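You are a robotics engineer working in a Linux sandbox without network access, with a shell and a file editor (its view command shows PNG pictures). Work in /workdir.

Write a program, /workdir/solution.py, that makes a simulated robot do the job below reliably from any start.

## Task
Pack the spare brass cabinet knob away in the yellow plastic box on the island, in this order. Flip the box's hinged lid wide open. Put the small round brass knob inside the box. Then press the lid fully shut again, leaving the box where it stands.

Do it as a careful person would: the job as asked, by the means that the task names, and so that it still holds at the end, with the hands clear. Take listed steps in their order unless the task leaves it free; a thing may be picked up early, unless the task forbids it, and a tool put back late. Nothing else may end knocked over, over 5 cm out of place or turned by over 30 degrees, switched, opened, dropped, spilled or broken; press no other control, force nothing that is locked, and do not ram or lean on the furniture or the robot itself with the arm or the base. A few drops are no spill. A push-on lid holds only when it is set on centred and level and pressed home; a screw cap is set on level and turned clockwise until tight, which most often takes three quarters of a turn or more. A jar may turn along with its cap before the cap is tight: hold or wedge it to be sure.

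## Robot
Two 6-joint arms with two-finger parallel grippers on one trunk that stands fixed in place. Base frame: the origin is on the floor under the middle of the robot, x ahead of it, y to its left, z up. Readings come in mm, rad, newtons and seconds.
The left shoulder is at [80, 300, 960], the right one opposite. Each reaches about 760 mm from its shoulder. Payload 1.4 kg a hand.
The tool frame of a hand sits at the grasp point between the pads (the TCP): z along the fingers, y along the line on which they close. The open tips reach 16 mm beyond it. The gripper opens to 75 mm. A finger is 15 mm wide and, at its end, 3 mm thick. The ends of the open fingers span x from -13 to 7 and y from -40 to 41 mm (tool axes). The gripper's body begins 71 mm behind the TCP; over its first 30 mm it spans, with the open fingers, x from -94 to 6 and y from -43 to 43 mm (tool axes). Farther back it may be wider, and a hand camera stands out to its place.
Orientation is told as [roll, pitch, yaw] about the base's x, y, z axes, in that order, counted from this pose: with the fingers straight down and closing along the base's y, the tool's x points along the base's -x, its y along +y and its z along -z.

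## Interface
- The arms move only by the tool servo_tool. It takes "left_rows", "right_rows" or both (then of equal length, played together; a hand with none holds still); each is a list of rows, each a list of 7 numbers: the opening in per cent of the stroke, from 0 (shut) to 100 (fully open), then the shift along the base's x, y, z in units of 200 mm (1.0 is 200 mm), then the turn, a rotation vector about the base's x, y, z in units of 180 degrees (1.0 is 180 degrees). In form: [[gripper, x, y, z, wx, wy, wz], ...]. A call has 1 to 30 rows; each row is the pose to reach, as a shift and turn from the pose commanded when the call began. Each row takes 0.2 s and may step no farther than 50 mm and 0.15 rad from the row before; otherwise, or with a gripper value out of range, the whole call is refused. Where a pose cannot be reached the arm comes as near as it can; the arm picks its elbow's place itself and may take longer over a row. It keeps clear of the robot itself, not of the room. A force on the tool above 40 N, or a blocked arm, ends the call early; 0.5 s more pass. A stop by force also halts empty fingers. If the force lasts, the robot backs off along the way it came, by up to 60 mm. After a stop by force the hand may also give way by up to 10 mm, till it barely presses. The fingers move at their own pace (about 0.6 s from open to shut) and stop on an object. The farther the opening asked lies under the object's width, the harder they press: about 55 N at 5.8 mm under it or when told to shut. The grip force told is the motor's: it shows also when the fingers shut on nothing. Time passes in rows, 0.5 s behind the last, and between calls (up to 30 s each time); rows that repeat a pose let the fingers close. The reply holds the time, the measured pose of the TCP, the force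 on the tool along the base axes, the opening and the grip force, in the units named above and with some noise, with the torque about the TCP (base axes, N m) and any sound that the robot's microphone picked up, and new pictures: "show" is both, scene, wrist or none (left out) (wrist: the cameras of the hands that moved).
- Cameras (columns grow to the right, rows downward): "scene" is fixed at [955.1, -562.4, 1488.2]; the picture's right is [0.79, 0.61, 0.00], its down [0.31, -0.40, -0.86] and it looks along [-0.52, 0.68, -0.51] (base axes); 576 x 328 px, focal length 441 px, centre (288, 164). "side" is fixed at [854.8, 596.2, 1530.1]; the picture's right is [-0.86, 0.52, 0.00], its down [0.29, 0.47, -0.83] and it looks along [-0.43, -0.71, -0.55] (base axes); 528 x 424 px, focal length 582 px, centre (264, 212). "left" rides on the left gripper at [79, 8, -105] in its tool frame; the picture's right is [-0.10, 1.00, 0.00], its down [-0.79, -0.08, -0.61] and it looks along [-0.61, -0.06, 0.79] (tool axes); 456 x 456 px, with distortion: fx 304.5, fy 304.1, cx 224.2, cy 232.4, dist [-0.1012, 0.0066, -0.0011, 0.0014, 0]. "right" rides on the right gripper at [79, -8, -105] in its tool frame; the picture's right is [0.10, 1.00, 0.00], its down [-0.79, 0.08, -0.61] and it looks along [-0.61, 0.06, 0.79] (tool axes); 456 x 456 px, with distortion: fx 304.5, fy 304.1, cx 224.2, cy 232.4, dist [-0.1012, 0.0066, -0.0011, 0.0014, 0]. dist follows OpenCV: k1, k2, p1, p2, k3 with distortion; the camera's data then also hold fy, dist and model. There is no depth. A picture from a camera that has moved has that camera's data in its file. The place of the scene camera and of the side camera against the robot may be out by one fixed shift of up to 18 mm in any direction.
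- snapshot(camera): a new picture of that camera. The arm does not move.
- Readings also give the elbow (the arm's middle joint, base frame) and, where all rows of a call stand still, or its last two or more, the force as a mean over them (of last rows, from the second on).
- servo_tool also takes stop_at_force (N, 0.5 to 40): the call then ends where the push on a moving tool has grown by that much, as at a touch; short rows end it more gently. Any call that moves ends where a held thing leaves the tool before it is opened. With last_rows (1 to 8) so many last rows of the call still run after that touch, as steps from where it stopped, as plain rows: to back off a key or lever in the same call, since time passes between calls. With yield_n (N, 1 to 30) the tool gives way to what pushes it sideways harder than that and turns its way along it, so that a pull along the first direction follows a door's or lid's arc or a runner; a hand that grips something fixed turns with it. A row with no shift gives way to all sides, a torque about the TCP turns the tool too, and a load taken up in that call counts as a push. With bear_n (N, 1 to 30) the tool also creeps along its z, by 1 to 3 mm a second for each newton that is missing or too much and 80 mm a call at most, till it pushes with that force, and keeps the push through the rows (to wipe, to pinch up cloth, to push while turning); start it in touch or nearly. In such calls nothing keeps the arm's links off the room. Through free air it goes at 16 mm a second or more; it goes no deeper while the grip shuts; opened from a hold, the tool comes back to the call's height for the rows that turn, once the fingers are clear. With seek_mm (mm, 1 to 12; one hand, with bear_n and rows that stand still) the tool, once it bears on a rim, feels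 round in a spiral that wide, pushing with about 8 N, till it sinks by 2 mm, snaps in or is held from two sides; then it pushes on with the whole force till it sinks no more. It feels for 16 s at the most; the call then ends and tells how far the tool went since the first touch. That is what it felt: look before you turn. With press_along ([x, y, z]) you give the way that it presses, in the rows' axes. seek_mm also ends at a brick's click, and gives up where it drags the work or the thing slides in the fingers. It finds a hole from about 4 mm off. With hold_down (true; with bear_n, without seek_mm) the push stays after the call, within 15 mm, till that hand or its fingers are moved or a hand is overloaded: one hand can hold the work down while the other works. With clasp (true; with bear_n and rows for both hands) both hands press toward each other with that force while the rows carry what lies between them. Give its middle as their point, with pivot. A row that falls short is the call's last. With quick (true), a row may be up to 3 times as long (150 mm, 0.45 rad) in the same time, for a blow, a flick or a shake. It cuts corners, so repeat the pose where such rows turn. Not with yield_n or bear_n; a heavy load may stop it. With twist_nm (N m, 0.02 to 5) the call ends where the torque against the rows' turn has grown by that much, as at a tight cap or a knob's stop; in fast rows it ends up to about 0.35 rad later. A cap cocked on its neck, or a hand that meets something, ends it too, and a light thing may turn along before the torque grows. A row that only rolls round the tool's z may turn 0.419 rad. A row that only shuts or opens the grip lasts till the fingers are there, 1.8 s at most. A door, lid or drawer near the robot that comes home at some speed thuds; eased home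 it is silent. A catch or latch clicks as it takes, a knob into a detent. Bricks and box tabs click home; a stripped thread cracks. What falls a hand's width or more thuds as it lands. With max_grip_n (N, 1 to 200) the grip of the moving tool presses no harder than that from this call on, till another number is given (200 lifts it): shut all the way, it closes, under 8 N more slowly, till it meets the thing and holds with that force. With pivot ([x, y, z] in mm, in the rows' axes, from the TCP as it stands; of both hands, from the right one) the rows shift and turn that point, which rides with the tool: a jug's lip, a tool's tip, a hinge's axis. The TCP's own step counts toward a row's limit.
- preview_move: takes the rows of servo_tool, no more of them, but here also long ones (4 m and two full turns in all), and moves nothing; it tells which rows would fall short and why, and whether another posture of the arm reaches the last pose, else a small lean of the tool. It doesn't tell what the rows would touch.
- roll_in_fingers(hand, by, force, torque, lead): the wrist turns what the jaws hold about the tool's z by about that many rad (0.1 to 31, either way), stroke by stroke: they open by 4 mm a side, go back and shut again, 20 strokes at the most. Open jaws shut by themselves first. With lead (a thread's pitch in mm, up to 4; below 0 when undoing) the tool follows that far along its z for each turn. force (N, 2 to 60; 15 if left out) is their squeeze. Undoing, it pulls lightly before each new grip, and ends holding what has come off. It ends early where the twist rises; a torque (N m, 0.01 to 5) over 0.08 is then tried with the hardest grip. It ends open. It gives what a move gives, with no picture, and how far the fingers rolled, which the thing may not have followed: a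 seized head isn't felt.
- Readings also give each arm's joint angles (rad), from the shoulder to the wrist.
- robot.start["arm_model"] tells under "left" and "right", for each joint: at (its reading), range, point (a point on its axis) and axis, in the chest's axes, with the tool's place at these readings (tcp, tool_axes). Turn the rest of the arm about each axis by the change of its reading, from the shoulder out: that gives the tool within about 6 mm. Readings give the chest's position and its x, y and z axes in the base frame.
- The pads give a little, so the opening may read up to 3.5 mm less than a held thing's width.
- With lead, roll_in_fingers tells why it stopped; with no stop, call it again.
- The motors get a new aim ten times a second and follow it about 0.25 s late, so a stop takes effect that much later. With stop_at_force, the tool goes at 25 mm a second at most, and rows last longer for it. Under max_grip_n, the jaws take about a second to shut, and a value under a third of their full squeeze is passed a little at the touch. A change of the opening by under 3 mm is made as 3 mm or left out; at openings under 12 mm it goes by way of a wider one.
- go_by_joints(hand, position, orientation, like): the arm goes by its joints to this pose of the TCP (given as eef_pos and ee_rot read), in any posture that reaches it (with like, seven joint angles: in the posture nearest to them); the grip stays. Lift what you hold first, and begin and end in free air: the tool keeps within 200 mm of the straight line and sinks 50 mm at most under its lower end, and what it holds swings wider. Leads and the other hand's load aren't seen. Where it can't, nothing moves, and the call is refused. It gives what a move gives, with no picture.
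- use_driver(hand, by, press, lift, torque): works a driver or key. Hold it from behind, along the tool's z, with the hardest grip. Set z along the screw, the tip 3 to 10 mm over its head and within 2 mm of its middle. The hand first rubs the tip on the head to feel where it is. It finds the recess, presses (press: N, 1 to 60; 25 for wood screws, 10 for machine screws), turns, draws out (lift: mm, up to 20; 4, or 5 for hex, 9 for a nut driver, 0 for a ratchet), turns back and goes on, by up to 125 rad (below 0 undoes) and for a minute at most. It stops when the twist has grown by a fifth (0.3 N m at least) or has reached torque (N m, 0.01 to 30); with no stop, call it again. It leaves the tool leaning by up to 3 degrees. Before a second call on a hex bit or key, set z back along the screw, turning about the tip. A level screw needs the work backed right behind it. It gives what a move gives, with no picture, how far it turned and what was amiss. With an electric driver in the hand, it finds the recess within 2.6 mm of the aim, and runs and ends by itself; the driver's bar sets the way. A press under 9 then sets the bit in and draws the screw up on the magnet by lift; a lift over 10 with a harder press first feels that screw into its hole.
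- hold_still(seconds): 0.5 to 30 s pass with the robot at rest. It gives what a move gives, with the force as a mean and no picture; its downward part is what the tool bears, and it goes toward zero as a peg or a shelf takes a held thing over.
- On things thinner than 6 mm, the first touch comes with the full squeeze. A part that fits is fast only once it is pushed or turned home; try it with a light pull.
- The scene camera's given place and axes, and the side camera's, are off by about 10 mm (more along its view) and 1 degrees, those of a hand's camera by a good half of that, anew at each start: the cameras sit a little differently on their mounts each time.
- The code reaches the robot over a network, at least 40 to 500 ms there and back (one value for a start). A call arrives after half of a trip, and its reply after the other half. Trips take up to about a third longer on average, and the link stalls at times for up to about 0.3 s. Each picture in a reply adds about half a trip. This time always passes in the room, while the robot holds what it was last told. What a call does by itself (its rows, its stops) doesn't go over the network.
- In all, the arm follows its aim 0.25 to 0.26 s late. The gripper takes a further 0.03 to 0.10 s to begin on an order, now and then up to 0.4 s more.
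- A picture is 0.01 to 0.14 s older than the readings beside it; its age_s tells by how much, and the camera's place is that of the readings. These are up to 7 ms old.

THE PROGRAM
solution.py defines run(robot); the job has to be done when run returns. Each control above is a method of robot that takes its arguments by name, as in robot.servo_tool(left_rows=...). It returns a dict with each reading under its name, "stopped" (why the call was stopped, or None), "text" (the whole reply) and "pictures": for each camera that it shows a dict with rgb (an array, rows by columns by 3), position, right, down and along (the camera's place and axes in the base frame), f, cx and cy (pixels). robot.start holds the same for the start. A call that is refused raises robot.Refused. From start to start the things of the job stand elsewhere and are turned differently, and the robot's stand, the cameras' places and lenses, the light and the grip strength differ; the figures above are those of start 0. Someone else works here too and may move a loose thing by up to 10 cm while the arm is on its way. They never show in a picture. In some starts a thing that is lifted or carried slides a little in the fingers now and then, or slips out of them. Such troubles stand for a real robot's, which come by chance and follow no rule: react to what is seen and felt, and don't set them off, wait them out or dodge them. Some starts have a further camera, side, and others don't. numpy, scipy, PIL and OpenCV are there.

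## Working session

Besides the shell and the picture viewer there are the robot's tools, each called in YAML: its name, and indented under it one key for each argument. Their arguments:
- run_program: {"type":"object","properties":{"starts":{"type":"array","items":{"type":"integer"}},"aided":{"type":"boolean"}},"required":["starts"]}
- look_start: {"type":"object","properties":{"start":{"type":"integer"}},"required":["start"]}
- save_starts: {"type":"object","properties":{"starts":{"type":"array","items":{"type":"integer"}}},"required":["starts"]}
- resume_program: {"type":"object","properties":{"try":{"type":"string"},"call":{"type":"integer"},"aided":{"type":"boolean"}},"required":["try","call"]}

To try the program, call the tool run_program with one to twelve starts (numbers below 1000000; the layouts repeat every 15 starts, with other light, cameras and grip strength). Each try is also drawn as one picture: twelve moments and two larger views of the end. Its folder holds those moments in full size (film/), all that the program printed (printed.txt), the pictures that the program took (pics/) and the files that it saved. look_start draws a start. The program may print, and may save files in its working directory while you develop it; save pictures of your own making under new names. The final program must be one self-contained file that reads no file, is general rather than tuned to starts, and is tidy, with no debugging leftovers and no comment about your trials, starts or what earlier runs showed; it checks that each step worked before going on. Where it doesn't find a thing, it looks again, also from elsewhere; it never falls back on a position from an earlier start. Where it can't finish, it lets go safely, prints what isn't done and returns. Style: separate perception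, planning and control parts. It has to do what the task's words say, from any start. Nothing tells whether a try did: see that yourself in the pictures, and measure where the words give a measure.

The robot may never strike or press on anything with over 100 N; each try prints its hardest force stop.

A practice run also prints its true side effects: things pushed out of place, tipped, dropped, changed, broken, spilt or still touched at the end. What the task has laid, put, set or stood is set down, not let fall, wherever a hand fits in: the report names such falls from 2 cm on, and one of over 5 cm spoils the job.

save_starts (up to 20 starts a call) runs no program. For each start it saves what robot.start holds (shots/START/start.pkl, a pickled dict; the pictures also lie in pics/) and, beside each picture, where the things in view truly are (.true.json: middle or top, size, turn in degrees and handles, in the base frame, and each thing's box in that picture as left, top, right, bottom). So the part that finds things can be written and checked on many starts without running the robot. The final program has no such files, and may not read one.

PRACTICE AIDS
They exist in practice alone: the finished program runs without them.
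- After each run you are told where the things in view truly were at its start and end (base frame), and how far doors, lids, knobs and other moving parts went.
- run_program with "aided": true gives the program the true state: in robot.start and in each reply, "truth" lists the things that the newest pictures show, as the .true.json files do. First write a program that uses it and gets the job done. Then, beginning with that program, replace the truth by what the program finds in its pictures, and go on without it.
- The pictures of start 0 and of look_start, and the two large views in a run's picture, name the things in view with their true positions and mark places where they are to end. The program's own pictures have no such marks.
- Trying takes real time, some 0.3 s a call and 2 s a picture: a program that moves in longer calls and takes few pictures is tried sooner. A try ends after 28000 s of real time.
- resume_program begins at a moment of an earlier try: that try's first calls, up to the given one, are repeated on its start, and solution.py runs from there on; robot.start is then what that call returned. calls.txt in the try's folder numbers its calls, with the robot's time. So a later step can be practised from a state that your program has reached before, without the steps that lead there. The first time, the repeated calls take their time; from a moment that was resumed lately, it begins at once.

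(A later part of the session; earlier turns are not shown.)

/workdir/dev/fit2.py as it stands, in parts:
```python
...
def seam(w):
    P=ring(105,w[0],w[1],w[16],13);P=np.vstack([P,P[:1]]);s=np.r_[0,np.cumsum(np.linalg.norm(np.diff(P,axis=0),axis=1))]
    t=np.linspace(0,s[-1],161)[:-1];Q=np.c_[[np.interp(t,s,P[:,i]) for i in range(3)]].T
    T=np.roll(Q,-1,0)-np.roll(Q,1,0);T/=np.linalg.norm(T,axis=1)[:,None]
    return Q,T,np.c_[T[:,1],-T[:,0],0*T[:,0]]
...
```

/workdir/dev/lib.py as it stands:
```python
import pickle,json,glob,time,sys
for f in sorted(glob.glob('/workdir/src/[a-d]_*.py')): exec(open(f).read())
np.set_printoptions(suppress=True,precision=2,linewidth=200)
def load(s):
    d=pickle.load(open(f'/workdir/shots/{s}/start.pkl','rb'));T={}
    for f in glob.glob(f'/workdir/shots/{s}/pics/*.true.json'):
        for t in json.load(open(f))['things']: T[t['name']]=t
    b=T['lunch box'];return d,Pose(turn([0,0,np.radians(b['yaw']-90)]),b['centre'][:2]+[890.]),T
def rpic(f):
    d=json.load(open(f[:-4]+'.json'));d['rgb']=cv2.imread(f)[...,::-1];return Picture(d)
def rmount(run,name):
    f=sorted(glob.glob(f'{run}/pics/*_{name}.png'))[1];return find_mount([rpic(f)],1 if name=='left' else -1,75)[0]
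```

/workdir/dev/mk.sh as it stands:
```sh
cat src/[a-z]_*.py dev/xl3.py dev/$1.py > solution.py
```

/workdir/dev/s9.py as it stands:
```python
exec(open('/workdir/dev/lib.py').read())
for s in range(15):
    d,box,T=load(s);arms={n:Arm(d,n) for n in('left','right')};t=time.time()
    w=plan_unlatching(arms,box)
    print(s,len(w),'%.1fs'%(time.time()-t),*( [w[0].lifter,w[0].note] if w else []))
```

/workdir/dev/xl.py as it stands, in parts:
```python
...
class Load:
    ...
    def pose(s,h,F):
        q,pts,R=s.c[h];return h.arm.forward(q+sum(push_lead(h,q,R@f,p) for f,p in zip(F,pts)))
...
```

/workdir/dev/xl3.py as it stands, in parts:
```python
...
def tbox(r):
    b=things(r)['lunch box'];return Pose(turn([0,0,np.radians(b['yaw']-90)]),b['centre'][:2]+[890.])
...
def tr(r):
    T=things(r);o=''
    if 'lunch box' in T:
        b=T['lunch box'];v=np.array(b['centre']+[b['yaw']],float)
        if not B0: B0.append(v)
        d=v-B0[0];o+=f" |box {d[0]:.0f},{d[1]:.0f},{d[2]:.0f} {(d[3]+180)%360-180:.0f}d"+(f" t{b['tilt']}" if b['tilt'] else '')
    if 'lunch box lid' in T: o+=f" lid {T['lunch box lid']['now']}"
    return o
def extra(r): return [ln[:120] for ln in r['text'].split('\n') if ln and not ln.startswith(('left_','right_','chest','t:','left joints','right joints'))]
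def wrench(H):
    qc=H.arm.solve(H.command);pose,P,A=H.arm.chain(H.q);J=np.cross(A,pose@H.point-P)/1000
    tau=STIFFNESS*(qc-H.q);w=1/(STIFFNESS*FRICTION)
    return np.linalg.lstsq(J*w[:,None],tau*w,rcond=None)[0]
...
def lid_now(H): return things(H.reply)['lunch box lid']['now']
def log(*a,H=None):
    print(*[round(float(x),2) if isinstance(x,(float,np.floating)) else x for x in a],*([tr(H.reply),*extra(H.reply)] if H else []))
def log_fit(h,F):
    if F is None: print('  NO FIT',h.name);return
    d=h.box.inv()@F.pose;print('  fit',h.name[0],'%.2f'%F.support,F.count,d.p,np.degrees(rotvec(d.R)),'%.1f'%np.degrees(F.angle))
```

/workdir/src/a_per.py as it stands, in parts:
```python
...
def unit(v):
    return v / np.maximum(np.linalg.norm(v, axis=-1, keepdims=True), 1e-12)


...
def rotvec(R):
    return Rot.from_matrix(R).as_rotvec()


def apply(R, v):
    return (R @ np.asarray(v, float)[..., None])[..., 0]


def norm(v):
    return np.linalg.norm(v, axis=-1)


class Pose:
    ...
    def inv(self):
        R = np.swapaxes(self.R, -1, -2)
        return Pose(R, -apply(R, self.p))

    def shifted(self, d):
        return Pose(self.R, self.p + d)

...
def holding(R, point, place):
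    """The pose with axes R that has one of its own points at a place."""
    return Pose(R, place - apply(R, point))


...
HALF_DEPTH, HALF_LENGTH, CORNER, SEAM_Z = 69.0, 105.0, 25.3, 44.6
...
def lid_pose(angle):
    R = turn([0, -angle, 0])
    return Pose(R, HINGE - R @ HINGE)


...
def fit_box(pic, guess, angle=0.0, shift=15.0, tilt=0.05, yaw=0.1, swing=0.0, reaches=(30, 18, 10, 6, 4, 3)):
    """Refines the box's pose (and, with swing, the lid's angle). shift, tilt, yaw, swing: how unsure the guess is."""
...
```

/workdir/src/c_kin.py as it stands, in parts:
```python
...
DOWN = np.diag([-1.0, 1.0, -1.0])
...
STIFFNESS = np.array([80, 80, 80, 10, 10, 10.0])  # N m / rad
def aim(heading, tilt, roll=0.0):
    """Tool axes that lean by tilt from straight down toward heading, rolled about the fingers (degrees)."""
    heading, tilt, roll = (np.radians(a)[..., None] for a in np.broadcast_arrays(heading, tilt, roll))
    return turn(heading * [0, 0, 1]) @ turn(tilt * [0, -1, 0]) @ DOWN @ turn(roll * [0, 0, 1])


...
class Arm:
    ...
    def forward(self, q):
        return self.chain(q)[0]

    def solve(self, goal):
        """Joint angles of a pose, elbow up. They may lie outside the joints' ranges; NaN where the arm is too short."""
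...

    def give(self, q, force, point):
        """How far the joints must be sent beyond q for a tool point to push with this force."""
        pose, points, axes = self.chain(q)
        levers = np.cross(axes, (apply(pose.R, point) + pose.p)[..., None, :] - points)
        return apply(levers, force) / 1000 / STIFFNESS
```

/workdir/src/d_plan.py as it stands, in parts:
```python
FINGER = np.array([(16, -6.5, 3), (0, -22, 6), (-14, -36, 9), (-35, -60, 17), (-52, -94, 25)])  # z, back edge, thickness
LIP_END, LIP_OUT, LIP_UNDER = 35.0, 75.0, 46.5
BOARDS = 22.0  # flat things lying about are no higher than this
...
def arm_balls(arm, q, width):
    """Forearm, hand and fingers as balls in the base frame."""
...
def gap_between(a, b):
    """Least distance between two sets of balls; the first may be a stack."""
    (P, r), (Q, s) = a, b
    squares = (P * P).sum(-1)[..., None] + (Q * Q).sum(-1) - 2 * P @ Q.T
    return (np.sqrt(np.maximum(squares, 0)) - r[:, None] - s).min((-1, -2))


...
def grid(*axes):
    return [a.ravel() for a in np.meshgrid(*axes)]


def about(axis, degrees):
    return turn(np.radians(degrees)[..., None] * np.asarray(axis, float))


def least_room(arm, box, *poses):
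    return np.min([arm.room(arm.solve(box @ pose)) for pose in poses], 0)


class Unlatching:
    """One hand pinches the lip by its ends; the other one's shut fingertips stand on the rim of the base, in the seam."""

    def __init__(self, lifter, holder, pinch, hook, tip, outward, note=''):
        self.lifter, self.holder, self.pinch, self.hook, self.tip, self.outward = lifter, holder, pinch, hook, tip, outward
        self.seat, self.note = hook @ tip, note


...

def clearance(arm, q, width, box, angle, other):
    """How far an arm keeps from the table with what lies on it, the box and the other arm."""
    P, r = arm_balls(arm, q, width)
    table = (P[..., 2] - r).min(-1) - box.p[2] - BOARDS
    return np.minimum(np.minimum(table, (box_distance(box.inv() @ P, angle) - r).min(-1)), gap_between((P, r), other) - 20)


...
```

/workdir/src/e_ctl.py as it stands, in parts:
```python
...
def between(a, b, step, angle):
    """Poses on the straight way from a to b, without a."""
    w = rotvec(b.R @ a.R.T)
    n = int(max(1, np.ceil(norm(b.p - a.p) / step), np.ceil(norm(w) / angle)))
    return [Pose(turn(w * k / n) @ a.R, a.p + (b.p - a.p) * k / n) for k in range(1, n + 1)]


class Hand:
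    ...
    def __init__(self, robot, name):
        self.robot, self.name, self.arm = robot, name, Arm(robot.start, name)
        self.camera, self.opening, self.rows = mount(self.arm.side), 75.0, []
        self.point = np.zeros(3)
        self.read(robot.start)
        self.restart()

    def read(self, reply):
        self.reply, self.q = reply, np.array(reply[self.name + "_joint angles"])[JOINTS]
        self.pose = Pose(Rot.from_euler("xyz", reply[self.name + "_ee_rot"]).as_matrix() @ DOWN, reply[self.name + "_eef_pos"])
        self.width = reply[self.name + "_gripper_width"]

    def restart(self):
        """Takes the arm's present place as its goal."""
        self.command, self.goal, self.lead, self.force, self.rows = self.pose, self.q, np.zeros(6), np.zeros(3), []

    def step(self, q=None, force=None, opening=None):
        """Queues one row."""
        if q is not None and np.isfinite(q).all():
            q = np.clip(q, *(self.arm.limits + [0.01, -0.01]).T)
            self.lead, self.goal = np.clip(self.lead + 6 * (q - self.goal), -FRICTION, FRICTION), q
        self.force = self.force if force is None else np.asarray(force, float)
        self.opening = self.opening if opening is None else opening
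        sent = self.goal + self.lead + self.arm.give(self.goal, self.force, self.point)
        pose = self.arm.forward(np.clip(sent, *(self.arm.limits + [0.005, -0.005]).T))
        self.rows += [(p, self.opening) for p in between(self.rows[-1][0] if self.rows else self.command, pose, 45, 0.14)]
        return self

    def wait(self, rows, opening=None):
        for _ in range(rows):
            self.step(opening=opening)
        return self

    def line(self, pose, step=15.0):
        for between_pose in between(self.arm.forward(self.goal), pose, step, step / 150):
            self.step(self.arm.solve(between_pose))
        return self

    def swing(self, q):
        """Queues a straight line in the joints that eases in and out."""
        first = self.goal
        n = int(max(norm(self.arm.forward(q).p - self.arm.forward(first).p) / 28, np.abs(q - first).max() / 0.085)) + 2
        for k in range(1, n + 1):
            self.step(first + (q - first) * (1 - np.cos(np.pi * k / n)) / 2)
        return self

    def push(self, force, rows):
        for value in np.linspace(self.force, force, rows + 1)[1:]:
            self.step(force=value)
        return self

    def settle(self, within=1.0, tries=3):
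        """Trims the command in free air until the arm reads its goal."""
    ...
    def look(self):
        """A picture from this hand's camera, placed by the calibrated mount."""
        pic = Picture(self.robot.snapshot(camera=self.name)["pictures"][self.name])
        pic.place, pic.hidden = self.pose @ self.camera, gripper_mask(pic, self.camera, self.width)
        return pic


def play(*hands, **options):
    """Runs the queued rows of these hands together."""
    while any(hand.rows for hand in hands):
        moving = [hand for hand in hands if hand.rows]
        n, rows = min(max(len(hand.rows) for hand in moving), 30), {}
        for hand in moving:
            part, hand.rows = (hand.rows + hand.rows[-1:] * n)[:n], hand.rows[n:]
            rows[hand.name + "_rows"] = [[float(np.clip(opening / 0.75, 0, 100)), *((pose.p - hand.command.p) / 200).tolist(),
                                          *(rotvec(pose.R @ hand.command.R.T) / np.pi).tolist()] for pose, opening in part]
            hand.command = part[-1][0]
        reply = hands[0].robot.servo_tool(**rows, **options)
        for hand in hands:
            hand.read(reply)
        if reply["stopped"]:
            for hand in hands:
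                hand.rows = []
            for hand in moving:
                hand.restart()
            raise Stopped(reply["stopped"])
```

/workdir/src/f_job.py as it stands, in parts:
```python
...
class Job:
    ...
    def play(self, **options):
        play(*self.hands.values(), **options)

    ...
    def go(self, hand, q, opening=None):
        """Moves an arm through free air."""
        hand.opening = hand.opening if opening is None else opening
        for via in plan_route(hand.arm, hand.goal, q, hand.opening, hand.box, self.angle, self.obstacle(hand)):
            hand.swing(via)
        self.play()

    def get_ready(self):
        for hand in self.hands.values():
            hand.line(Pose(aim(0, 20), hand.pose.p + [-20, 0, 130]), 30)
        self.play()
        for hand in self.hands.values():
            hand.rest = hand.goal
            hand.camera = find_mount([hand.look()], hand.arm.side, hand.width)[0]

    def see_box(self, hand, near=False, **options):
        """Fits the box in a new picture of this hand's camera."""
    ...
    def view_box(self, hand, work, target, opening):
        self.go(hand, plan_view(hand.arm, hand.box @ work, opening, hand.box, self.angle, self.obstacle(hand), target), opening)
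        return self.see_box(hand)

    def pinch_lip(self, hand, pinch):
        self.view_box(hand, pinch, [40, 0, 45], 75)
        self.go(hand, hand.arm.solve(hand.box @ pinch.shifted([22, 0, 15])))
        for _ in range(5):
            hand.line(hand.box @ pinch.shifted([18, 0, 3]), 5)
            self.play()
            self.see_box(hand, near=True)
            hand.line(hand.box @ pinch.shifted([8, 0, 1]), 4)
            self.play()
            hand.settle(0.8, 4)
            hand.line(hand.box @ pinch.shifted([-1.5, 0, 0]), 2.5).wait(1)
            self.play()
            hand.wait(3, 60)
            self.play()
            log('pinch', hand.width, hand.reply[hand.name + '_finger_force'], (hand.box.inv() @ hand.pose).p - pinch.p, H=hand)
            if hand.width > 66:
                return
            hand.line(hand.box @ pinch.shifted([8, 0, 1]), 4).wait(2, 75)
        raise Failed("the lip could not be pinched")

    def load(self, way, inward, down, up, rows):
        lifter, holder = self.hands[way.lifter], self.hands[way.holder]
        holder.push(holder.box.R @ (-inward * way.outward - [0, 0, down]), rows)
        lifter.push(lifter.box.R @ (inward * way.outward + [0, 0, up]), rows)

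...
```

run_program:
  starts: [1,13]
  aided: true

```text
start 1: the program crashed; ended at 56 s after 39 calls; force stops 0; side effects: none; picture: runs/035_start1/film.png
truly, at the start (base frame, mm): lunch box lid middle [487.0, 127.0, 957.0], turned to -0.0 degrees (shut 0.0, open 105.0); brass cabinet knob middle [563.0, -275.0, 903.0], turned 121.0 degrees; lunch box middle [489.0, 128.0, 911.0], turned -68.0 degrees; shelf edge with loose banding middle [710.0, 350.0, 899.0], turned 90.0 degrees; undrilled drawer front middle [740.0, -320.0, 899.0], turned 88.0 degrees
truly, at the end (base frame, mm): lunch box lid middle [490.0, 129.0, 957.0], turned to -0.0 degrees (shut 0.0, open 105.0); brass cabinet knob middle [563.0, -275.0, 903.0], turned 121.0 degrees; lunch box middle [493.0, 130.0, 912.0], turned -68.0 degrees; patched filler panel middle [740.0, 30.0, 899.0], turned 92.0 degrees; shelf edge with loose banding middle [710.0, 350.0, 899.0], turned 90.0 degrees
truly, parts that move: lunch box lid turns from 0 (shut) to 105 (open) degrees: -0 at the start, -0 to -0 on the way, -0 at the end
  fit r 0.76 204 [ 0.5  5.7 -3.5] [ 0.8 -0.8  0.1] 0.0
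48 43 0 [-3.9 -0.8  1.6] w 69.8 10.9  |box 0,0,0 0d lid -0.0  |box 1,1,1 -1d lid 0.0  |box 2,2,1 -1d lid 0.0
     5.1:-1.2/69.8 8.2:-2.4/69.8 10.3:-2.8/69.8 12.0:-4.0/69.8 14.0:-5.2/69.8 15.8:-5.9/69.8 ): the arm was blocked; the comm  |box 4,3,1 -1d t1 lid 0.0 stops so far: 1 stopped in row 3 (right hand): the arm was blocked; the commanded pose is now the measured one
43 38 0 [ 0.5  2.6 -6.4] w 69.4 11.5  |box 3,3,1 0d lid -0.0  |box 3,3,1 0d lid -0.0  |box 4,2,1 0d lid -0.0 stops so far: 1
     3.6:-1.5/69.4 6.5:-2.3/69.4 8.3:-3.2/69.4 8.1:-15.2/69.1  |box 3,1,1 0d lid -0.0 stops so far: 1
Traceback (most recent call last):
  File "solution.py", line 888, in run
    H.push(np.zeros(3),4);J.play()
                          ~~~~~~^^
  File "solution.py", line 708, in play
    play(*self.hands.values(), **options)
    ~~~~^^^^^^^^^^^^^^^^^^^^^^^^^^^^^^^^^
  File "solution.py", line 690, in play
    raise Stopped(reply["stopped"])
<run_path>.Stopped: stopped in row 2 (right hand): the held thing left the tool; the commanded pose is now the measured one

start 13: the program crashed; ended at 51 s after 36 calls; force stops 1, the hardest at 40 N; side effects: none; picture: runs/035_start13/film.png
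truly, at the start (base frame, mm): lunch box lid middle [589.0, 83.0, 957.0], turned to -0.0 degrees (shut 0.0, open 105.0); brass cabinet knob middle [652.0, -89.0, 903.0], turned -84.0 degrees; lunch box middle [591.0, 82.0, 911.0], turned -117.0 degrees; shelf edge with loose banding middle [810.0, 350.0, 899.0], turned 90.0 degrees; undrilled drawer front middle [840.0, -320.0, 899.0], turned 88.0 degrees
truly, at the end (base frame, mm): lunch box lid middle [590.0, 84.0, 957.0], turned to -0.0 degrees (shut 0.0, open 105.0); brass cabinet knob middle [652.0, -89.0, 903.0], turned -84.0 degrees; lunch box middle [592.0, 83.0, 912.0], turned -117.0 degrees; patched filler panel middle [840.0, 30.0, 899.0], turned 92.0 degrees; shelf edge with loose banding middle [810.0, 350.0, 899.0], turned 90.0 degrees
truly, parts that move: lunch box lid turns from 0 (shut) to 105 (open) degrees: -0 at the start, -0 to -0 on the way, -0 at the end
  fit l 0.94 268 [-3.1 -2.1 -0.5] [-1.4  0.1 -1. ] 0.0
48 43 0 [-3.1  0.2 -1.4] w 69.9 10.5  |box 0,0,0 0d lid -0.0  |box 1,0,1 0d lid -0.0  |box 2,0,1 -1d lid -0.0
     5.1:-1.3/69.9 8.0:-2.0/69.9 9.8:-2.7/69.9 10.9:-7.8/69.9 : the force on the tool passed i  |box 2,1,1 -1d lid -0.0 stops so far: 1, the hardest at 40 N stopped in row 2 (left hand): the force on the tool passed its limit at 40 N (the readings are from after the stop); the
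43 38 0 [ 0.4  1.9 -3.6] w 69.7 9.9  |box 2,1,1 -1d lid -0.0  |box 2,1,1 -1d lid -0.0  |box 1,0,1 0d lid 0.0 stops so far: 1, the hardest at 40 N
     4.8:-1.3/69.7 7.7:-2.0/69.7 6.6:-14.7/69.1  |box 1,1,1 0d lid -0.0 stops so far: 1, the hardest at 40 N
Traceback (most recent call last):
  File "solution.py", line 888, in run
    H.push(np.zeros(3),4);J.play()
                          ~~~~~~^^
  File "solution.py", line 708, in play
    play(*self.hands.values(), **options)
    ~~~~^^^^^^^^^^^^^^^^^^^^^^^^^^^^^^^^^
  File "solution.py", line 690, in play
    raise Stopped(reply["stopped"])
<run_path>.Stopped: stopped in row 1 (left hand): the held thing left the tool; the commanded pose is now the measured one
```

```bash
cd /workdir; cat > dev/e32.py <<'E'
def run(robot):
    J=Job(robot);b0=tbox(robot.start);tr(robot.start)
    for h in J.hands.values(): h.box=b0
    J.get_ready();H=J.hands['right' if np.degrees(rotvec(b0.R)[2])%360>180 else 'left']
    first=True
    def sp(**k):
        try: J.play(**k)
        except Stopped as e: return str(e)[28:50]
    for tilt,z,tw,deep in ((48,47,0,-5),(48,50,0,-5),(48,43,0,-5),(48,39,0,-5),(56,48,0,-5),(56,45,0,-5),(64,48,0,-5),(40,47,0,-5),(48,53,0,-5)):
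        pin=holding(about([1,0,0],np.array(tw))@aim(180,tilt),[-6.5,0,16],np.array([69.5,0,z]))
        if first: J.view_box(H,pin,[40,0,45],75);J.go(H,H.arm.solve(H.box@pin.shifted([22,0,15])));first=False
        H.line(H.box@pin.shifted([30,0,12]),8).line(H.box@pin.shifted([18,0,3]),5);J.play();F=fit_box(H.look(),H.box,tilt=0.02,yaw=0.04);H.box=F.pose
        H.line(H.box@pin.shifted([8,0,1]),4);J.play();H.settle(0.8,4)
        H.line(H.box@pin.shifted([deep,0,0]),2.5).wait(1);J.play();p=(H.box.inv()@H.pose).p-pin.p
        H.wait(6,60);sp(max_grip_n=6);F=fit_box(H.look(),H.box,tilt=0.02,yaw=0.04);o=[tilt,z,p,'seen',F.pose.inv()@H.pose@np.array([-6.5,0,16]),'w',H.width,H.reply[H.name+'_finger_force']]
        if H.width>66:
            H.point=pin.inv()@np.array([72,0,50.]);p0=H.pose@H.point
            for D in (2,3.5,5,6.5,8,9.5,11,12.5,14):
                H.push([0,0,-D],2);e=sp();d=H.box.R.T@(H.pose@H.point-p0)
                if e or d[2]<-2-0.5*D: o+=[e or '',f'slip {d[2]:.0f}'];break
                held=-wrench(H)[2]
            o+=['held',held]
            H.wait(1,75);sp();H.push(np.zeros(3),4);sp()
        log(*o,tr(H.reply))
        H.wait(3,75);sp(max_grip_n=200);H.line(H.box@pin.shifted([18,0,3]),5);sp()
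E
sh dev/mk.sh e32; python3 -c "import solution"
```

```text
(no output)
```

run_program:
  starts: [1,13]
  aided: true

```text
start 1: the program ran to its end; ended at 219 s after 167 calls; force stops 1, the hardest at 40 N; side effects: none; picture: runs/036_start1/film.png
truly, at the start (base frame, mm): lunch box lid middle [487.0, 127.0, 957.0], turned to -0.0 degrees (shut 0.0, open 105.0); brass cabinet knob middle [563.0, -275.0, 903.0], turned 121.0 degrees; lunch box middle [489.0, 128.0, 911.0], turned -68.0 degrees; shelf edge with loose banding middle [710.0, 350.0, 899.0], turned 90.0 degrees; undrilled drawer front middle [740.0, -320.0, 899.0], turned 88.0 degrees
truly, at the end (base frame, mm): lunch box lid middle [493.0, 125.0, 957.0], turned to -0.0 degrees (shut 0.0, open 105.0); brass cabinet knob middle [563.0, -275.0, 903.0], turned 121.0 degrees; lunch box middle [495.0, 127.0, 912.0], turned -66.0 degrees; patched filler panel middle [740.0, 30.0, 899.0], turned 92.0 degrees; shelf edge with loose banding middle [710.0, 350.0, 899.0], turned 90.0 degrees
truly, parts that move: lunch box lid turns from 0 (shut) to 105 (open) degrees: -0 at the start, -0 to -0 on the way, -0 at the end
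  fit r 0.82 219 [ 0.7  5.2 -3.2] [ 0.7 -0.8  0.2] 0.0
48 47 [-3.4 -0.4  0.8] seen [67.7 -0.1 47.4] w 69.8 5.9 ): the held thing left slip -34 held 10.43  |box 1,1,1 0d lid -0.0
48 50 [ 0.5  2.3 -3.7] seen [71.2 -0.1 44.9] w 69.8 10.7 ): the force on the to slip -32 held 8.46  |box 4,0,1 1d lid -0.0
48 43 [-2.6  2.4 -2. ] seen [68.1 -0.  40.2] w 69.8 5.3  slip -6 held 7.04  |box 5,-1,1 2d lid -0.0
48 39 [-2.6  1.8 -2.2] seen [67.2  0.4 36.4] w 69.8 4.6 held 15.51  |box 5,-2,1 3d lid -0.0
56 48 [-3.7  1.4 -2.5] seen [69.4 -0.6 45.1] w 69.8 5.6 ): the arm was blocked slip 1 held 11.24  |box 7,-2,1 2d lid -0.0
56 45 [-1.2  1.8 -5.8] seen [71.  -0.4 37.4] w 58.9 0.1  |box 7,-2,1 2d lid -0.0
64 48 [-0.7  2.5 -7. ] seen [69.1  6.2 40.3] w 58.9 0.0  |box 7,0,1 1d lid -0.0
40 47 [-0.3  2.1 -7. ] seen [68.9 -0.6 38.9] w 69.8 5.4  slip -11 held 6.17  |box 6,-1,1 2d lid -0.0
48 53 [-0.6  1.  -6. ] seen [69.6 -0.9 46.6] w 69.8 6.5  slip -8 held 8.09  |box 6,-1,1 2d lid -0.0

start 13: the program ran to its end; ended at 216 s after 160 calls; force stops 1, the hardest at 40 N; side effects: none; picture: runs/036_start13/film.png
truly, at the start (base frame, mm): lunch box lid middle [589.0, 83.0, 957.0], turned to -0.0 degrees (shut 0.0, open 105.0); brass cabinet knob middle [652.0, -89.0, 903.0], turned -84.0 degrees; lunch box middle [591.0, 82.0, 911.0], turned -117.0 degrees; shelf edge with loose banding middle [810.0, 350.0, 899.0], turned 90.0 degrees; undrilled drawer front middle [840.0, -320.0, 899.0], turned 88.0 degrees
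truly, at the end (base frame, mm): lunch box lid middle [601.0, 79.0, 957.0], turned to -0.0 degrees (shut 0.0, open 105.0); brass cabinet knob middle [652.0, -89.0, 903.0], turned -84.0 degrees; lunch box middle [603.0, 78.0, 912.0], turned -116.0 degrees; patched filler panel middle [840.0, 30.0, 899.0], turned 92.0 degrees; shelf edge with loose banding middle [810.0, 350.0, 899.0], turned 90.0 degrees
truly, parts that move: lunch box lid turns from 0 (shut) to 105 (open) degrees: -0 at the start, -0 to -0 on the way, -0 at the end
  fit l 0.95 273 [-2.9 -2.5 -0.4] [-1.3  0.1 -1. ] 0.0
48 47 [-4.3 -0.6  0.3] seen [68.4  0.5 46.7] w 69.9 4.8  slip -6 held 5.67  |box 4,-1,1 0d lid -0.0
48 50 [-2.   0.6 -2.1] seen [68.1  0.8 47.8] w 69.9 4.8  slip -8 held 5.94  |box 5,-2,1 0d lid -0.0
48 43 [-3.1 -0.8 -1.8] seen [68.4  0.3 41.1] w 69.9 8.9 : the force on the too slip -28 held 10.39  |box 5,-1,1 -1d lid -0.0
48 39 [ 0.1  1.3 -5.2] seen [69.9  1.  32.9] w 69.9 3.8 : the held thing left  slip -20 held 4.99  |box 5,-1,1 0d lid -0.0
56 48 [-2.   0.2 -2.8] seen [68.   0.7 45.2] w 69.9 4.2 : the held thing left  slip -30 held 8.99  |box 5,0,1 -1d lid -0.0
56 45 [-0.2  0.2 -4. ] seen [69.2  0.8 40.8] w 69.7 6.2 : the held thing left  slip -26 held 7.08  |box 5,-1,1 0d lid -0.0
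64 48 [-1.3  0.6 -3.1] seen [68.1 -0.2 45.3] w 69.9 6.5 : the arm was blocked; slip -23 held 11.59  |box 6,-1,1 0d lid -0.0
40 47 [-7.   0.4 12.4] seen [65.5  0.5 60. ] w 69.7 5.0  slip -4 held 11.59  |box 9,-3,1 1d lid -0.0
48 53 [-7.4  0.2 12.7] seen [64.8  0.4 64.8] w 69.9 4.1  slip -3 held 11.59  |box 12,-4,1 1d lid -0.0
```

```bash
cd /workdir; cat > dev/e33.py <<'E'
def run(robot):
    J=Job(robot);b0=tbox(robot.start);tr(robot.start)
    for h in J.hands.values(): h.box=b0
    J.get_ready();H=J.hands['right'];tip=np.array([0,0,16.]);H.point=tip
    T=holding(aim(0,48),tip,np.array([560,-200,897.]));up=T.shifted([0,0,40])
    def sync():
        H.line(H.pose.shifted([0,0,30]));J.play()
        t=H.reply['t'];H.read(robot.go_by_joints(hand='right',position=up.p.tolist(),orientation=Rot.from_matrix(up.R@DOWN).as_euler('xyz').tolist()))
        H.restart();H.command=up;H.goal=H.arm.solve(up);log('   sync',H.pose.p-up.p,H.reply['t']-t)
    J.go(H,H.arm.solve(up),0);sync()
    for peak,n,hold,quick in ((20,8,0,0),(20,4,0,0),(20,4,2,0),(20,4,5,0),(26,5,1,0),(26,5,3,0),(26,2,1,1),(26,2,3,1),(30,2,1,1)):
        H.line(T,8).push([0,0,-6],3);J.play();H.goal=H.q;t=H.reply['t']
        H.push([0,0,-peak],1 if quick else n);top=H.rows[-1];k=len(H.rows);ld=norm(top[0].p-H.pose.p)
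        if quick: H.rows=[(p,0) for p in between(H.command,top[0],ld/n+1,9)]
        H.rows+=[top]*hold;k=len(H.rows);H.push([0,0,-6],1 if quick else n)
        if quick: H.rows=H.rows[:k]+[(p,0) for p in between(top[0],H.rows[-1][0],ld/n+1,9)]
        m=len(H.rows)
        try: J.play(**(dict(quick=True) if quick else {}));e='ok'
        except Stopped as x: e=str(x)[:70]
        log(peak,n,hold,quick,'lead',ld,'rows',m,'time',H.reply['t']-t,e)
        if e=='ok': H.push(np.zeros(3),3).line(up);J.play()
        else: sync()
E
sh dev/mk.sh e33; python3 -c "import solution"
```

```text
(no output)
```

run_program:
  starts: [1]
  aided: true

```text
start 1: the program ran to its end; ended at 73 s after 33 calls; force stops 0; side effects: none; picture: runs/037_start1/film.png
truly, at the start (base frame, mm): lunch box lid middle [487.0, 127.0, 957.0], turned to -0.0 degrees (shut 0.0, open 105.0); brass cabinet knob middle [563.0, -275.0, 903.0], turned 121.0 degrees; lunch box middle [489.0, 128.0, 911.0], turned -68.0 degrees; shelf edge with loose banding middle [710.0, 350.0, 899.0], turned 90.0 degrees; undrilled drawer front middle [740.0, -320.0, 899.0], turned 88.0 degrees
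truly, at the end (base frame, mm): lunch box lid middle [487.0, 127.0, 957.0], turned to -0.0 degrees (shut 0.0, open 105.0); brass cabinet knob middle [563.0, -275.0, 903.0], turned 121.0 degrees; lunch box middle [489.0, 128.0, 911.0], turned -68.0 degrees; undrilled drawer front middle [740.0, -320.0, 899.0], turned 88.0 degrees; patched filler panel middle [740.0, 30.0, 899.0], turned 92.0 degrees; scribe moulding middle [920.0, -250.0, 894.0], turned 90.0 degrees; cabinet bar pull middle [880.0, 50.0, 896.0], turned 90.0 degrees; shelf edge with loose banding middle [710.0, 350.0, 899.0], turned 90.0 degrees
truly, parts that move: lunch box lid turns from 0 (shut) to 105 (open) degrees: -0 at the start, -0 to -0 on the way, -0 at the end
   sync [1.4 0.4 8.4] 0.9
20 8 0 0 lead 164.51 rows 16 time 3.8 ok
20 4 0 0 lead 164.56 rows 8 time 2.2 ok
20 4 2 0 lead 164.21 rows 10 time 2.7 ok
20 4 5 0 lead 163.57 rows 13 time 3.2 ok
26 5 1 0 lead 206.64 rows 11 time 2.8 ok
26 5 3 0 lead 205.78 rows 13 time 3.2 ok
26 2 1 1 lead 206.87 rows 5 time 1.6 ok
26 2 3 1 lead 206.52 rows 7 time 2.0 ok
30 2 1 1 lead 233.87 rows 5 time 1.6 ok
```

```bash
cd /workdir; python3 - <<'E'
s=open('src/d_plan.py').read()
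a=s.index('class Unlatching:');b=s.index('def clearance(')
new='''def hook_forces(seat, outward, lift):
    """For a lift on the lip: the hook's force on the box, and the lifter's force and torque at the lip (box frame)."""
    down = np.maximum(1.05 * lift + 5, (LIP[0] * lift + 45 * (lift - 3)) / (seat[..., 0] + 45))
    pull = 0.35 * lift
    short = np.maximum(2.5 + 0.1 * down - pull * outward[..., 0], 0)
    level = -short[..., None] * outward - [pull, 0, 0]
    roll = np.maximum(down * np.abs(seat[..., 1]) - 85 * (down + 3 - lift), 0) * np.sign(seat[..., 1])
    torque = np.cross(seat - LIP, -level) + roll[..., None] * [1, 0, 0]
    return level - down[..., None] * [0, 0, 1], [0, 0, lift] - level, torque


class Unlatching:
    """One hand pinches the lip by its ends; the other one's shut fingertips stand on the rim of the base, in the seam."""

    def __init__(self, lifter, holder, pinch, hook, tip, outward, note=''):
        self.lifter, self.holder, self.pinch, self.hook, self.tip, self.outward = lifter, holder, pinch, hook, tip, outward
        self.seat, self.note = hook @ tip, note


def plan_pinch(arm, box, side):
    """The best pose (box frame) with the fingers' slanted edges along the wall either side of the lip, and its rating."""
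    tilt, twist = grid(np.arange(45, 67, 1.5), np.arange(-20, 21, 1.0))
    drop = LIP_END * np.abs(np.sin(np.radians(twist)))
    poses = holding(about([1, 0, 0], twist) @ aim(180, tilt), [-6.5, 0, 16], np.c_[69.5 + 0 * drop, 0 * drop, 46 - 0.6 * drop])
    room = least_room(arm, box, poses, poses.shifted([18, 0, 3]), lid_pose(0.07) @ poses)
    bare = (4 + 1.6 * drop) * np.tan(np.radians(tilt - 45))
    rating = np.where(room > 0.015, 12 * np.minimum(room, 0.08) - 0.04 * np.abs(twist + TWIST * side) - 0.3 * np.abs(bare - 0.4), -np.inf)
    best = rating.argmax()
    return rating[best], poses[best], f'tilt {tilt[best]} twist {twist[best]} room {room[best]:.2f}'


def plan_hooks(arm, box, side, other):
    """Steep stands of the fingertips on the rim round a front corner, with ratings."""
    spot, slope, lean, roll = grid(np.arange(-24, 64, 8.0), [18, 22, 26], np.arange(-40, 41, 5), [1, -1])
    angle = np.clip(spot / CORNER, 0, np.pi / 2)
    outward = np.c_[np.cos(angle), side * np.sin(angle), 0 * angle]
    along = side * np.cross([0, 0, 1], outward)
    seat = [HALF_DEPTH - CORNER, side * (HALF_LENGTH - CORNER), SEAM_Z] + outward * (CORNER - 0.6) + along * (spot - angle * CORNER)[:, None]
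    z = unit(along * np.tan(np.radians(lean))[:, None] - outward * np.tan(np.radians(slope))[:, None] - [0, 0, 1])
    x = unit(np.cross(outward + along * np.clip(-lean / 100, -0.15, 0.15)[:, None], z)) * roll[:, None]
    R = np.stack([x, np.cross(z, x), z], -1)
    tip = np.c_[6.5 * np.clip(-x[:, 2] / 0.08, -1, 1), -3 * np.sign((R[..., 1] * outward).sum(1)), 16 + 0 * angle]
    poses = holding(R, tip, seat)
    push, lift, torque = hook_forces(seat, outward, 18.0)
    strain = norm(lift / 2 + np.cross(torque, [0, side, 0]) / (2 * LIP_END))
    q = np.nan_to_num(arm.solve(box @ poses))
    sent = q + arm.give(q, push @ box.R.T, tip)
    room = least_room(arm, box, poses, poses.shifted(20 * outward + [0, 0, 22]))
    keep = np.where(room > 0.03)[0]
    gap, loaded = gap_between(arm_balls(arm, q[keep], 0), other), arm.room(sent[keep])
    lead = norm(arm.forward(sent[keep]).p - (box @ poses[keep]).p)
    rating = (5 * np.minimum(room[keep], 0.15) + 5 * np.minimum(loaded, 0.05) - 0.04 * np.abs(slope[keep] - 21) - 0.008 * np.abs(lean[keep])
              - 0.04 * strain[keep] - 0.02 * np.maximum(40 - gap, 0) - 0.1 * np.maximum(25 - gap, 0) - 0.002 * lead)
    return [(rating[i], poses[k], tip[k], outward[k], f'side {side} spot {spot[k]} slope {slope[k]} lean {lean[k]} roll {roll[k]} room {room[k]:.2f} {loaded[i]:.2f} gap {gap[i]:.0f} lead {lead[i]:.0f} strain {strain[k]:.0f}')
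            for i, k in enumerate(keep) if gap[i] > 10]


def plan_unlatching(arms, box):
    """Ways to unlatch the lid, best first."""
    ways = []
    for lifter, holder in (("left", "right"), ("right", "left")):
        for side in (1, -1):
            rating, pinch, note = plan_pinch(arms[lifter], box, side)
            if np.isfinite(rating):
                other = arm_balls(arms[lifter], arms[lifter].solve(box @ pinch), 70)
                ways += [(rating + more, Unlatching(lifter, holder, pinch, hook, tip, outward, note + ' | ' + n2))
                         for more, hook, tip, outward, n2 in plan_hooks(arms[holder], box, side, other)]
    return [way for _, way in sorted(ways, key=lambda way: -way[0])]


'''
s=s[:a]+new+s[b:]
s=s.replace("LIP_END, LIP_OUT, LIP_UNDER = 35.0, 75.0, 46.5","LIP, LIP_END, TWIST = np.array([72.0, 0.0, 50.5]), 35.0, 5.0")
open('src/d_plan.py','w').write(s)
s=open('src/c_kin.py').read()
s=s.replace('''    def give(self, q, force, point):
        """How far the joints must be sent beyond q for a tool point to push with this force."""''','''    def give(self, q, force, point, torque=np.zeros(3)):
        """How far the joints must be sent beyond q for a tool point to push with this force and torque (N mm)."""''')
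s=s.replace("return apply(levers, force) / 1000 / STIFFNESS","return (apply(levers, force) + apply(axes, torque)) / 1000 / STIFFNESS")
open('src/c_kin.py','w').write(s)
E
python3 dev/s9.py | sed 's/room/r/g'; sed -i 's/35.0, 5.0/35.0, 0.0/' src/d_plan.py; python3 dev/s9.py | cut -d'|' -f2| sed 's/room/r/g'
```

```text
0 355 0.1s left tilt 48.0 twist -5.0 r 1.01 | side 1 spot 48.0 slope 22 lean 0 roll -1 r 0.47 0.38 gap 38 lead 147 strain 38
1 394 0.2s right tilt 48.0 twist 5.0 r 0.95 | side -1 spot 16.0 slope 22 lean -25 roll 1 r 0.67 0.78 gap 44 lead 91 strain 33
2 76 0.0s left tilt 48.0 twist -5.0 r 0.44 | side 1 spot 40.0 slope 22 lean -15 roll 1 r 0.33 0.17 gap 36 lead 139 strain 37
3 27 0.0s left tilt 46.5 twist -7.0 r 0.08 | side 1 spot 56.0 slope 22 lean -30 roll 1 r 0.54 0.24 gap 37 lead 198 strain 39
4 137 0.1s left tilt 48.0 twist -5.0 r 0.54 | side 1 spot 40.0 slope 22 lean 0 roll 1 r 0.22 0.22 gap 34 lead 83 strain 37
5 400 0.1s right tilt 48.0 twist 5.0 r 1.11 | side -1 spot 48.0 slope 22 lean 0 roll 1 r 0.52 0.54 gap 38 lead 121 strain 38
6 217 0.0s left tilt 48.0 twist -5.0 r 0.82 | side 1 spot 40.0 slope 22 lean 0 roll 1 r 0.37 0.30 gap 34 lead 111 strain 37
7 309 0.1s left tilt 48.0 twist -5.0 r 1.11 | side 1 spot 48.0 slope 22 lean 5 roll -1 r 0.28 0.24 gap 38 lead 138 strain 38
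8 77 0.0s right tilt 46.5 twist 6.0 r 0.08 | side -1 spot 40.0 slope 22 lean -15 roll -1 r 0.27 0.18 gap 34 lead 117 strain 37
9 466 0.1s right tilt 48.0 twist 5.0 r 1.16 | side -1 spot 48.0 slope 22 lean 0 roll 1 r 0.59 0.70 gap 38 lead 92 strain 38
10 395 0.1s right tilt 48.0 twist 5.0 r 1.07 | side -1 spot 48.0 slope 22 lean 0 roll 1 r 0.44 0.67 gap 38 lead 78 strain 38
11 125 0.0s left tilt 46.5 twist -11.0 r 0.18 | side 1 spot 40.0 slope 26 lean 0 roll 1 r 0.23 0.21 gap 28 lead 97 strain 37
12 55 0.0s right tilt 46.5 twist 7.0 r 0.11 | side -1 spot 48.0 slope 22 lean -20 roll -1 r 0.32 0.14 gap 30 lead 150 strain 38
13 409 0.1s left tilt 48.0 twist -5.0 r 1.15 | side 1 spot 48.0 slope 22 lean 0 roll -1 r 0.20 0.25 gap 38 lead 122 strain 38
14 402 0.1s right tilt 48.0 twist 5.0 r 0.94 | side -1 spot 48.0 slope 22 lean 0 roll 1 r 0.63 0.77 gap 38 lead 72 strain 38
 side 1 spot 40.0 slope 22 lean 0 roll 1 r 0.45 0.34 gap 44 lead 130 strain 37
 side -1 spot 24.0 slope 22 lean 0 roll 1 r 0.66 0.75 gap 40 lead 76 strain 35
 side 1 spot 40.0 slope 22 lean -15 roll 1 r 0.33 0.17 gap 47 lead 139 strain 37
 side 1 spot 56.0 slope 22 lean -30 roll 1 r 0.54 0.24 gap 37 lead 198 strain 39
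 side 1 spot 40.0 slope 22 lean 0 roll 1 r 0.22 0.22 gap 44 lead 83 strain 37
 side -1 spot 40.0 slope 22 lean 0 roll -1 r 0.66 0.59 gap 44 lead 105 strain 37
 side 1 spot 40.0 slope 22 lean 0 roll 1 r 0.37 0.30 gap 44 lead 111 strain 37
 side 1 spot 24.0 slope 22 lean 0 roll -1 r 0.14 0.18 gap 40 lead 156 strain 35
 side -1 spot 40.0 slope 22 lean -15 roll -1 r 0.27 0.18 gap 34 lead 117 strain 37
 side -1 spot 24.0 slope 22 lean 0 roll 1 r 0.31 0.34 gap 40 lead 118 strain 35
 side -1 spot 24.0 slope 22 lean 0 roll 1 r 0.69 0.72 gap 40 lead 92 strain 35
 side 1 spot 40.0 slope 26 lean 0 roll 1 r 0.23 0.21 gap 28 lead 97 strain 37
 side -1 spot 48.0 slope 22 lean -20 roll -1 r 0.32 0.14 gap 30 lead 150 strain 38
 side 1 spot 24.0 slope 22 lean 0 roll -1 r 0.40 0.43 gap 40 lead 141 strain 35
 side -1 spot 24.0 slope 22 lean 0 roll 1 r 0.24 0.28 gap 40 lead 105 strain 35
```

```bash
cd /workdir; python3 - <<'E'
s=open('src/d_plan.py').read()
a=s.index('def hook_forces(');b=s.index('class Unlatching:')
s=s[:a]+'''def hook_forces(seat, outward, lift):
    """For a lift on the lip: the hook's force on the box, and the lifter's force and torque at the lip (box frame)."""
    down, side = min(1.3 * lift + 7, 33), np.sign(seat[..., 1:2])
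    table, pull = down + 3 - lift, 0.3 * lift
    short = np.maximum(2.5 + 0.1 * down - pull * outward[..., :1], 0)
    level = -short * outward - [pull, 0, 0]
    drag = np.minimum(np.abs(level[..., 1:2]), 0.15 * table) * side * [0, 1, 0]
    roll = np.maximum(down * np.abs(seat[..., 1:2]) - 92 * table - 45 * np.abs(drag[..., 1:2]), 0) * side
    torque = np.cross(seat - LIP, -level - drag) + roll * [1, 0, 0]
    return level - [0, 0, down], [0, 0, lift] - level - drag, torque


'''+s[b:]
s=s.replace("35.0, 0.0","35.0, 5.0").replace("- 0.04 * strain[keep]","- 0.08 * strain[keep]")
open('src/d_plan.py','w').write(s)

s=open('src/e_ctl.py').read()
s=s.replace('''        self.command, self.goal, self.lead, self.force, self.rows = self.pose, self.q, np.zeros(6), np.zeros(3), []
''','''        self.command, self.goal, self.lead, self.load, self.rows = self.pose, self.q, np.zeros(6), np.zeros(6), []

    def realign(self):
        """After a stop the robot's command is known only roughly; a move by the joints in free air sets it anew."""
        pose = self.arm.forward(self.goal)
        self.read(self.robot.go_by_joints(hand=self.name, position=pose.p.tolist(), like=self.reply[self.name + "_joint angles"],
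                                          orientation=Rot.from_matrix(pose.R @ DOWN).as_euler("xyz").tolist()))
        self.command, self.lead, self.adrift = pose, np.zeros(6), False
''')
s=s.replace("self.point = np.zeros(3)","self.point, self.adrift = np.zeros(3), False")
s=s.replace("def step(self, q=None, force=None, opening=None):","def step(self, q=None, load=None, opening=None):")
s=s.replace("self.force = self.force if force is None else np.asarray(force, float)","self.load = self.load if load is None else load")
s=s.replace("self.arm.give(self.goal, self.force, self.point)","self.arm.give(self.goal, self.load[:3], self.point, self.load[3:])")
s=s.replace('''    def push(self, force, rows):
        for value in np.linspace(self.force, force, rows + 1)[1:]:
            self.step(force=value)''','''    def push(self, force, rows, torque=(0, 0, 0)):
        for load in np.linspace(self.load, np.r_[force, torque], rows + 1)[1:]:
            self.step(load=load)''')
s=s.replace('''                hand.restart()
''','''                hand.restart()
                hand.adrift = True
''')
open('src/e_ctl.py','w').write(s)

s=open('src/f_job.py').read()
s=s.replace('''            hand.swing(via)
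        self.play()
''','''            hand.swing(via)
        self.play()
        if hand.adrift:
            hand.realign()
''')
s=s.replace("pinch.shifted([-1.5, 0, 0])","pinch.shifted([-5, 0, 0])")
a=s.index('    def load(')
s=s[:a]+'''    def load(self, way, lift, rows):
        lifter, holder = self.hands[way.lifter], self.hands[way.holder]
        push, pull, torque = hook_forces(way.seat, way.outward, lift)
        holder.push(holder.box.R @ push, rows)
        lifter.push(lifter.box.R @ pull, rows, lifter.box.R @ torque)

    def tip_offset(self, way):
        holder = self.hands[way.holder]
        d = holder.box.inv() @ holder.pose @ way.tip - way.seat
        return np.array([d @ way.outward, d @ np.cross([0, 0, 1], way.outward), d[2]])

    def seat_hook(self, way):
        lifter, holder = self.hands[way.lifter], self.hands[way.holder]
        holder.point, lifter.point = way.tip, way.pinch.inv() @ LIP
        self.go(holder, holder.arm.solve(holder.box @ way.hook.shifted(20 * way.outward + [0, 0, 22])), 0)
        self.see_box(holder, near=True)
        holder.line(holder.box @ way.hook.shifted(6 * way.outward + [0, 0, 7]), 5)
        holder.line(holder.box @ way.hook.shifted(-3 * way.outward + [0, 0, 6]), 3)
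        for down, rows in ((0, 3), (5, 6), (8, 5)):
            holder.push(holder.box.R @ (-5 * way.outward - [0, 0, down]), rows)
            lifter.push(lifter.box.R @ (4 * way.outward), rows, lifter.box.R @ np.cross(way.seat - LIP, 4 * way.outward))
            self.play()
            if self.tip_offset(way)[2] < -8:
                log(' missed', down, self.tip_offset(way), H=holder)
                return False
        log(' seat', self.tip_offset(way), H=holder)
        holder.goal = holder.q
        self.load(way, 1, 2)
        self.play()
        return True

    def lift_lip(self, way, peak):
        lifter = self.hands[way.lifter]
        rows, start = int(peak / 4) + 2, lifter.pose
        for lift, n in ((peak, rows), (peak, 2), (1, rows), (1, 1)):
            self.load(way, lift, n)
        self.play()
        d = lifter.box.R.T @ (lifter.pose.p - start.p)
        log(' pulse', peak, self.tip_offset(way), 'H', d, lifter.width, H=lifter)
        return d[2]

    def let_go(self, way):
        lifter, holder = self.hands[way.lifter], self.hands[way.holder]
        for hand in (lifter, holder):
            hand.push(np.zeros(3), 4)
        self.play()
        holder.goal = holder.q
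        holder.line(holder.pose.shifted(holder.box.R @ (12 * way.outward + [0, 0, 3])), 5)
        holder.line(holder.box @ way.hook.shifted(20 * way.outward + [0, 0, 22]))
        self.play()

    def unlatch(self):
        way = plan_unlatching(self.arms, self.hands["left"].box)[0]
        log(way.lifter, way.note)
        lifter, holder = self.hands[way.lifter], self.hands[way.holder]
        self.pinch_lip(lifter, way.pinch)
        self.view_box(holder, way.hook, way.seat * [0.5, 0.6, 1], 30)
        peak = 8
        for _ in range(3):
            try:
                if self.seat_hook(way):
                    while peak < 30:
                        self.lift_lip(way, peak)
                        if self.tip_offset(way)[2] < -10 or lid_now(lifter) > 2:
                            break
                        peak += 2
                if lid_now(lifter) > 2:
                    lifter.wait(2, 75)
                    self.play()
                self.let_go(way)
            except Stopped as e:
                log('STOP', peak, str(e)[:70], H=lifter)
                self.let_go(way)
            if lid_now(lifter) > 2 or lifter.width < 66:
                break
        lifter.goal = lifter.q
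        lifter.wait(2, 75).line(lifter.pose.shifted(lifter.box.R @ [18, 0, 3]), 5)
        self.play()
        log('END', peak, H=lifter)
'''
open('src/f_job.py','w').write(s)
s=open('dev/xl3.py').read()
s=s.replace("    d=h.box.inv()@F.pose;print","    d=h.box.inv()@F.pose\n    if F.support<0.7 or VERBOSE: print").replace("B0=[]","B0=[];VERBOSE=0")
s=s.replace("[ln[:120] for ln in r['text'].split('\\n') if ln and not ln.startswith(('left_',","[ln[:90] for ln in r['text'].split('\\n') if ln and not ln.startswith(('stop','left_',")
open('dev/xl3.py','w').write(s)
E
python3 dev/s9.py | sed 's/room/r/g' | cut -c1-150; sh dev/mk.sh e31; python3 -c "import solution"
```

```text
0 355 0.1s left tilt 48.0 twist -5.0 r 1.01 | side 1 spot 56.0 slope 22 lean 0 roll -1 r 0.47 0.34 gap 43 lead 174 strain 35
1 394 0.2s left tilt 48.0 twist -5.0 r 0.71 | side 1 spot -8.0 slope 22 lean -40 roll -1 r 0.30 0.32 gap 26 lead 187 strain 22
2 76 0.0s left tilt 48.0 twist -5.0 r 0.44 | side 1 spot 56.0 slope 22 lean -10 roll 1 r 0.21 0.09 gap 34 lead 150 strain 35
3 27 0.0s left tilt 46.5 twist -7.0 r 0.08 | side 1 spot 56.0 slope 22 lean -30 roll 1 r 0.54 0.22 gap 37 lead 212 strain 35
4 137 0.0s left tilt 48.0 twist -5.0 r 0.54 | side 1 spot 40.0 slope 22 lean 0 roll 1 r 0.22 0.25 gap 34 lead 100 strain 35
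5 400 0.1s right tilt 48.0 twist 5.0 r 1.11 | side -1 spot 56.0 slope 22 lean 0 roll 1 r 0.54 0.57 gap 43 lead 144 strain 35
6 217 0.0s left tilt 48.0 twist -5.0 r 0.82 | side 1 spot 40.0 slope 22 lean 0 roll 1 r 0.37 0.29 gap 34 lead 136 strain 35
7 309 0.1s left tilt 48.0 twist -5.0 r 1.11 | side 1 spot 56.0 slope 22 lean 5 roll -1 r 0.20 0.12 gap 43 lead 166 strain 35
8 77 0.0s right tilt 46.5 twist 6.0 r 0.08 | side -1 spot 40.0 slope 22 lean -15 roll -1 r 0.27 0.18 gap 34 lead 138 strain 35
9 466 0.1s right tilt 48.0 twist 5.0 r 1.16 | side -1 spot 56.0 slope 22 lean 0 roll 1 r 0.57 0.66 gap 43 lead 113 strain 35
10 395 0.1s left tilt 48.0 twist -5.0 r 0.51 | side 1 spot -8.0 slope 22 lean -40 roll -1 r 0.53 0.54 gap 26 lead 175 strain 22
11 125 0.0s left tilt 46.5 twist -11.0 r 0.18 | side 1 spot 40.0 slope 26 lean 0 roll 1 r 0.23 0.23 gap 28 lead 118 strain 35
12 55 0.0s right tilt 46.5 twist 7.0 r 0.11 | side -1 spot 56.0 slope 26 lean -15 roll -1 r 0.17 0.08 gap 37 lead 164 strain 35
13 409 0.1s left tilt 48.0 twist -5.0 r 1.15 | side 1 spot 48.0 slope 22 lean 0 roll -1 r 0.20 0.22 gap 38 lead 148 strain 35
14 402 0.1s right tilt 48.0 twist 5.0 r 0.94 | side -1 spot 56.0 slope 22 lean 0 roll 1 r 0.63 0.74 gap 43 lead 88 strain 35
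```

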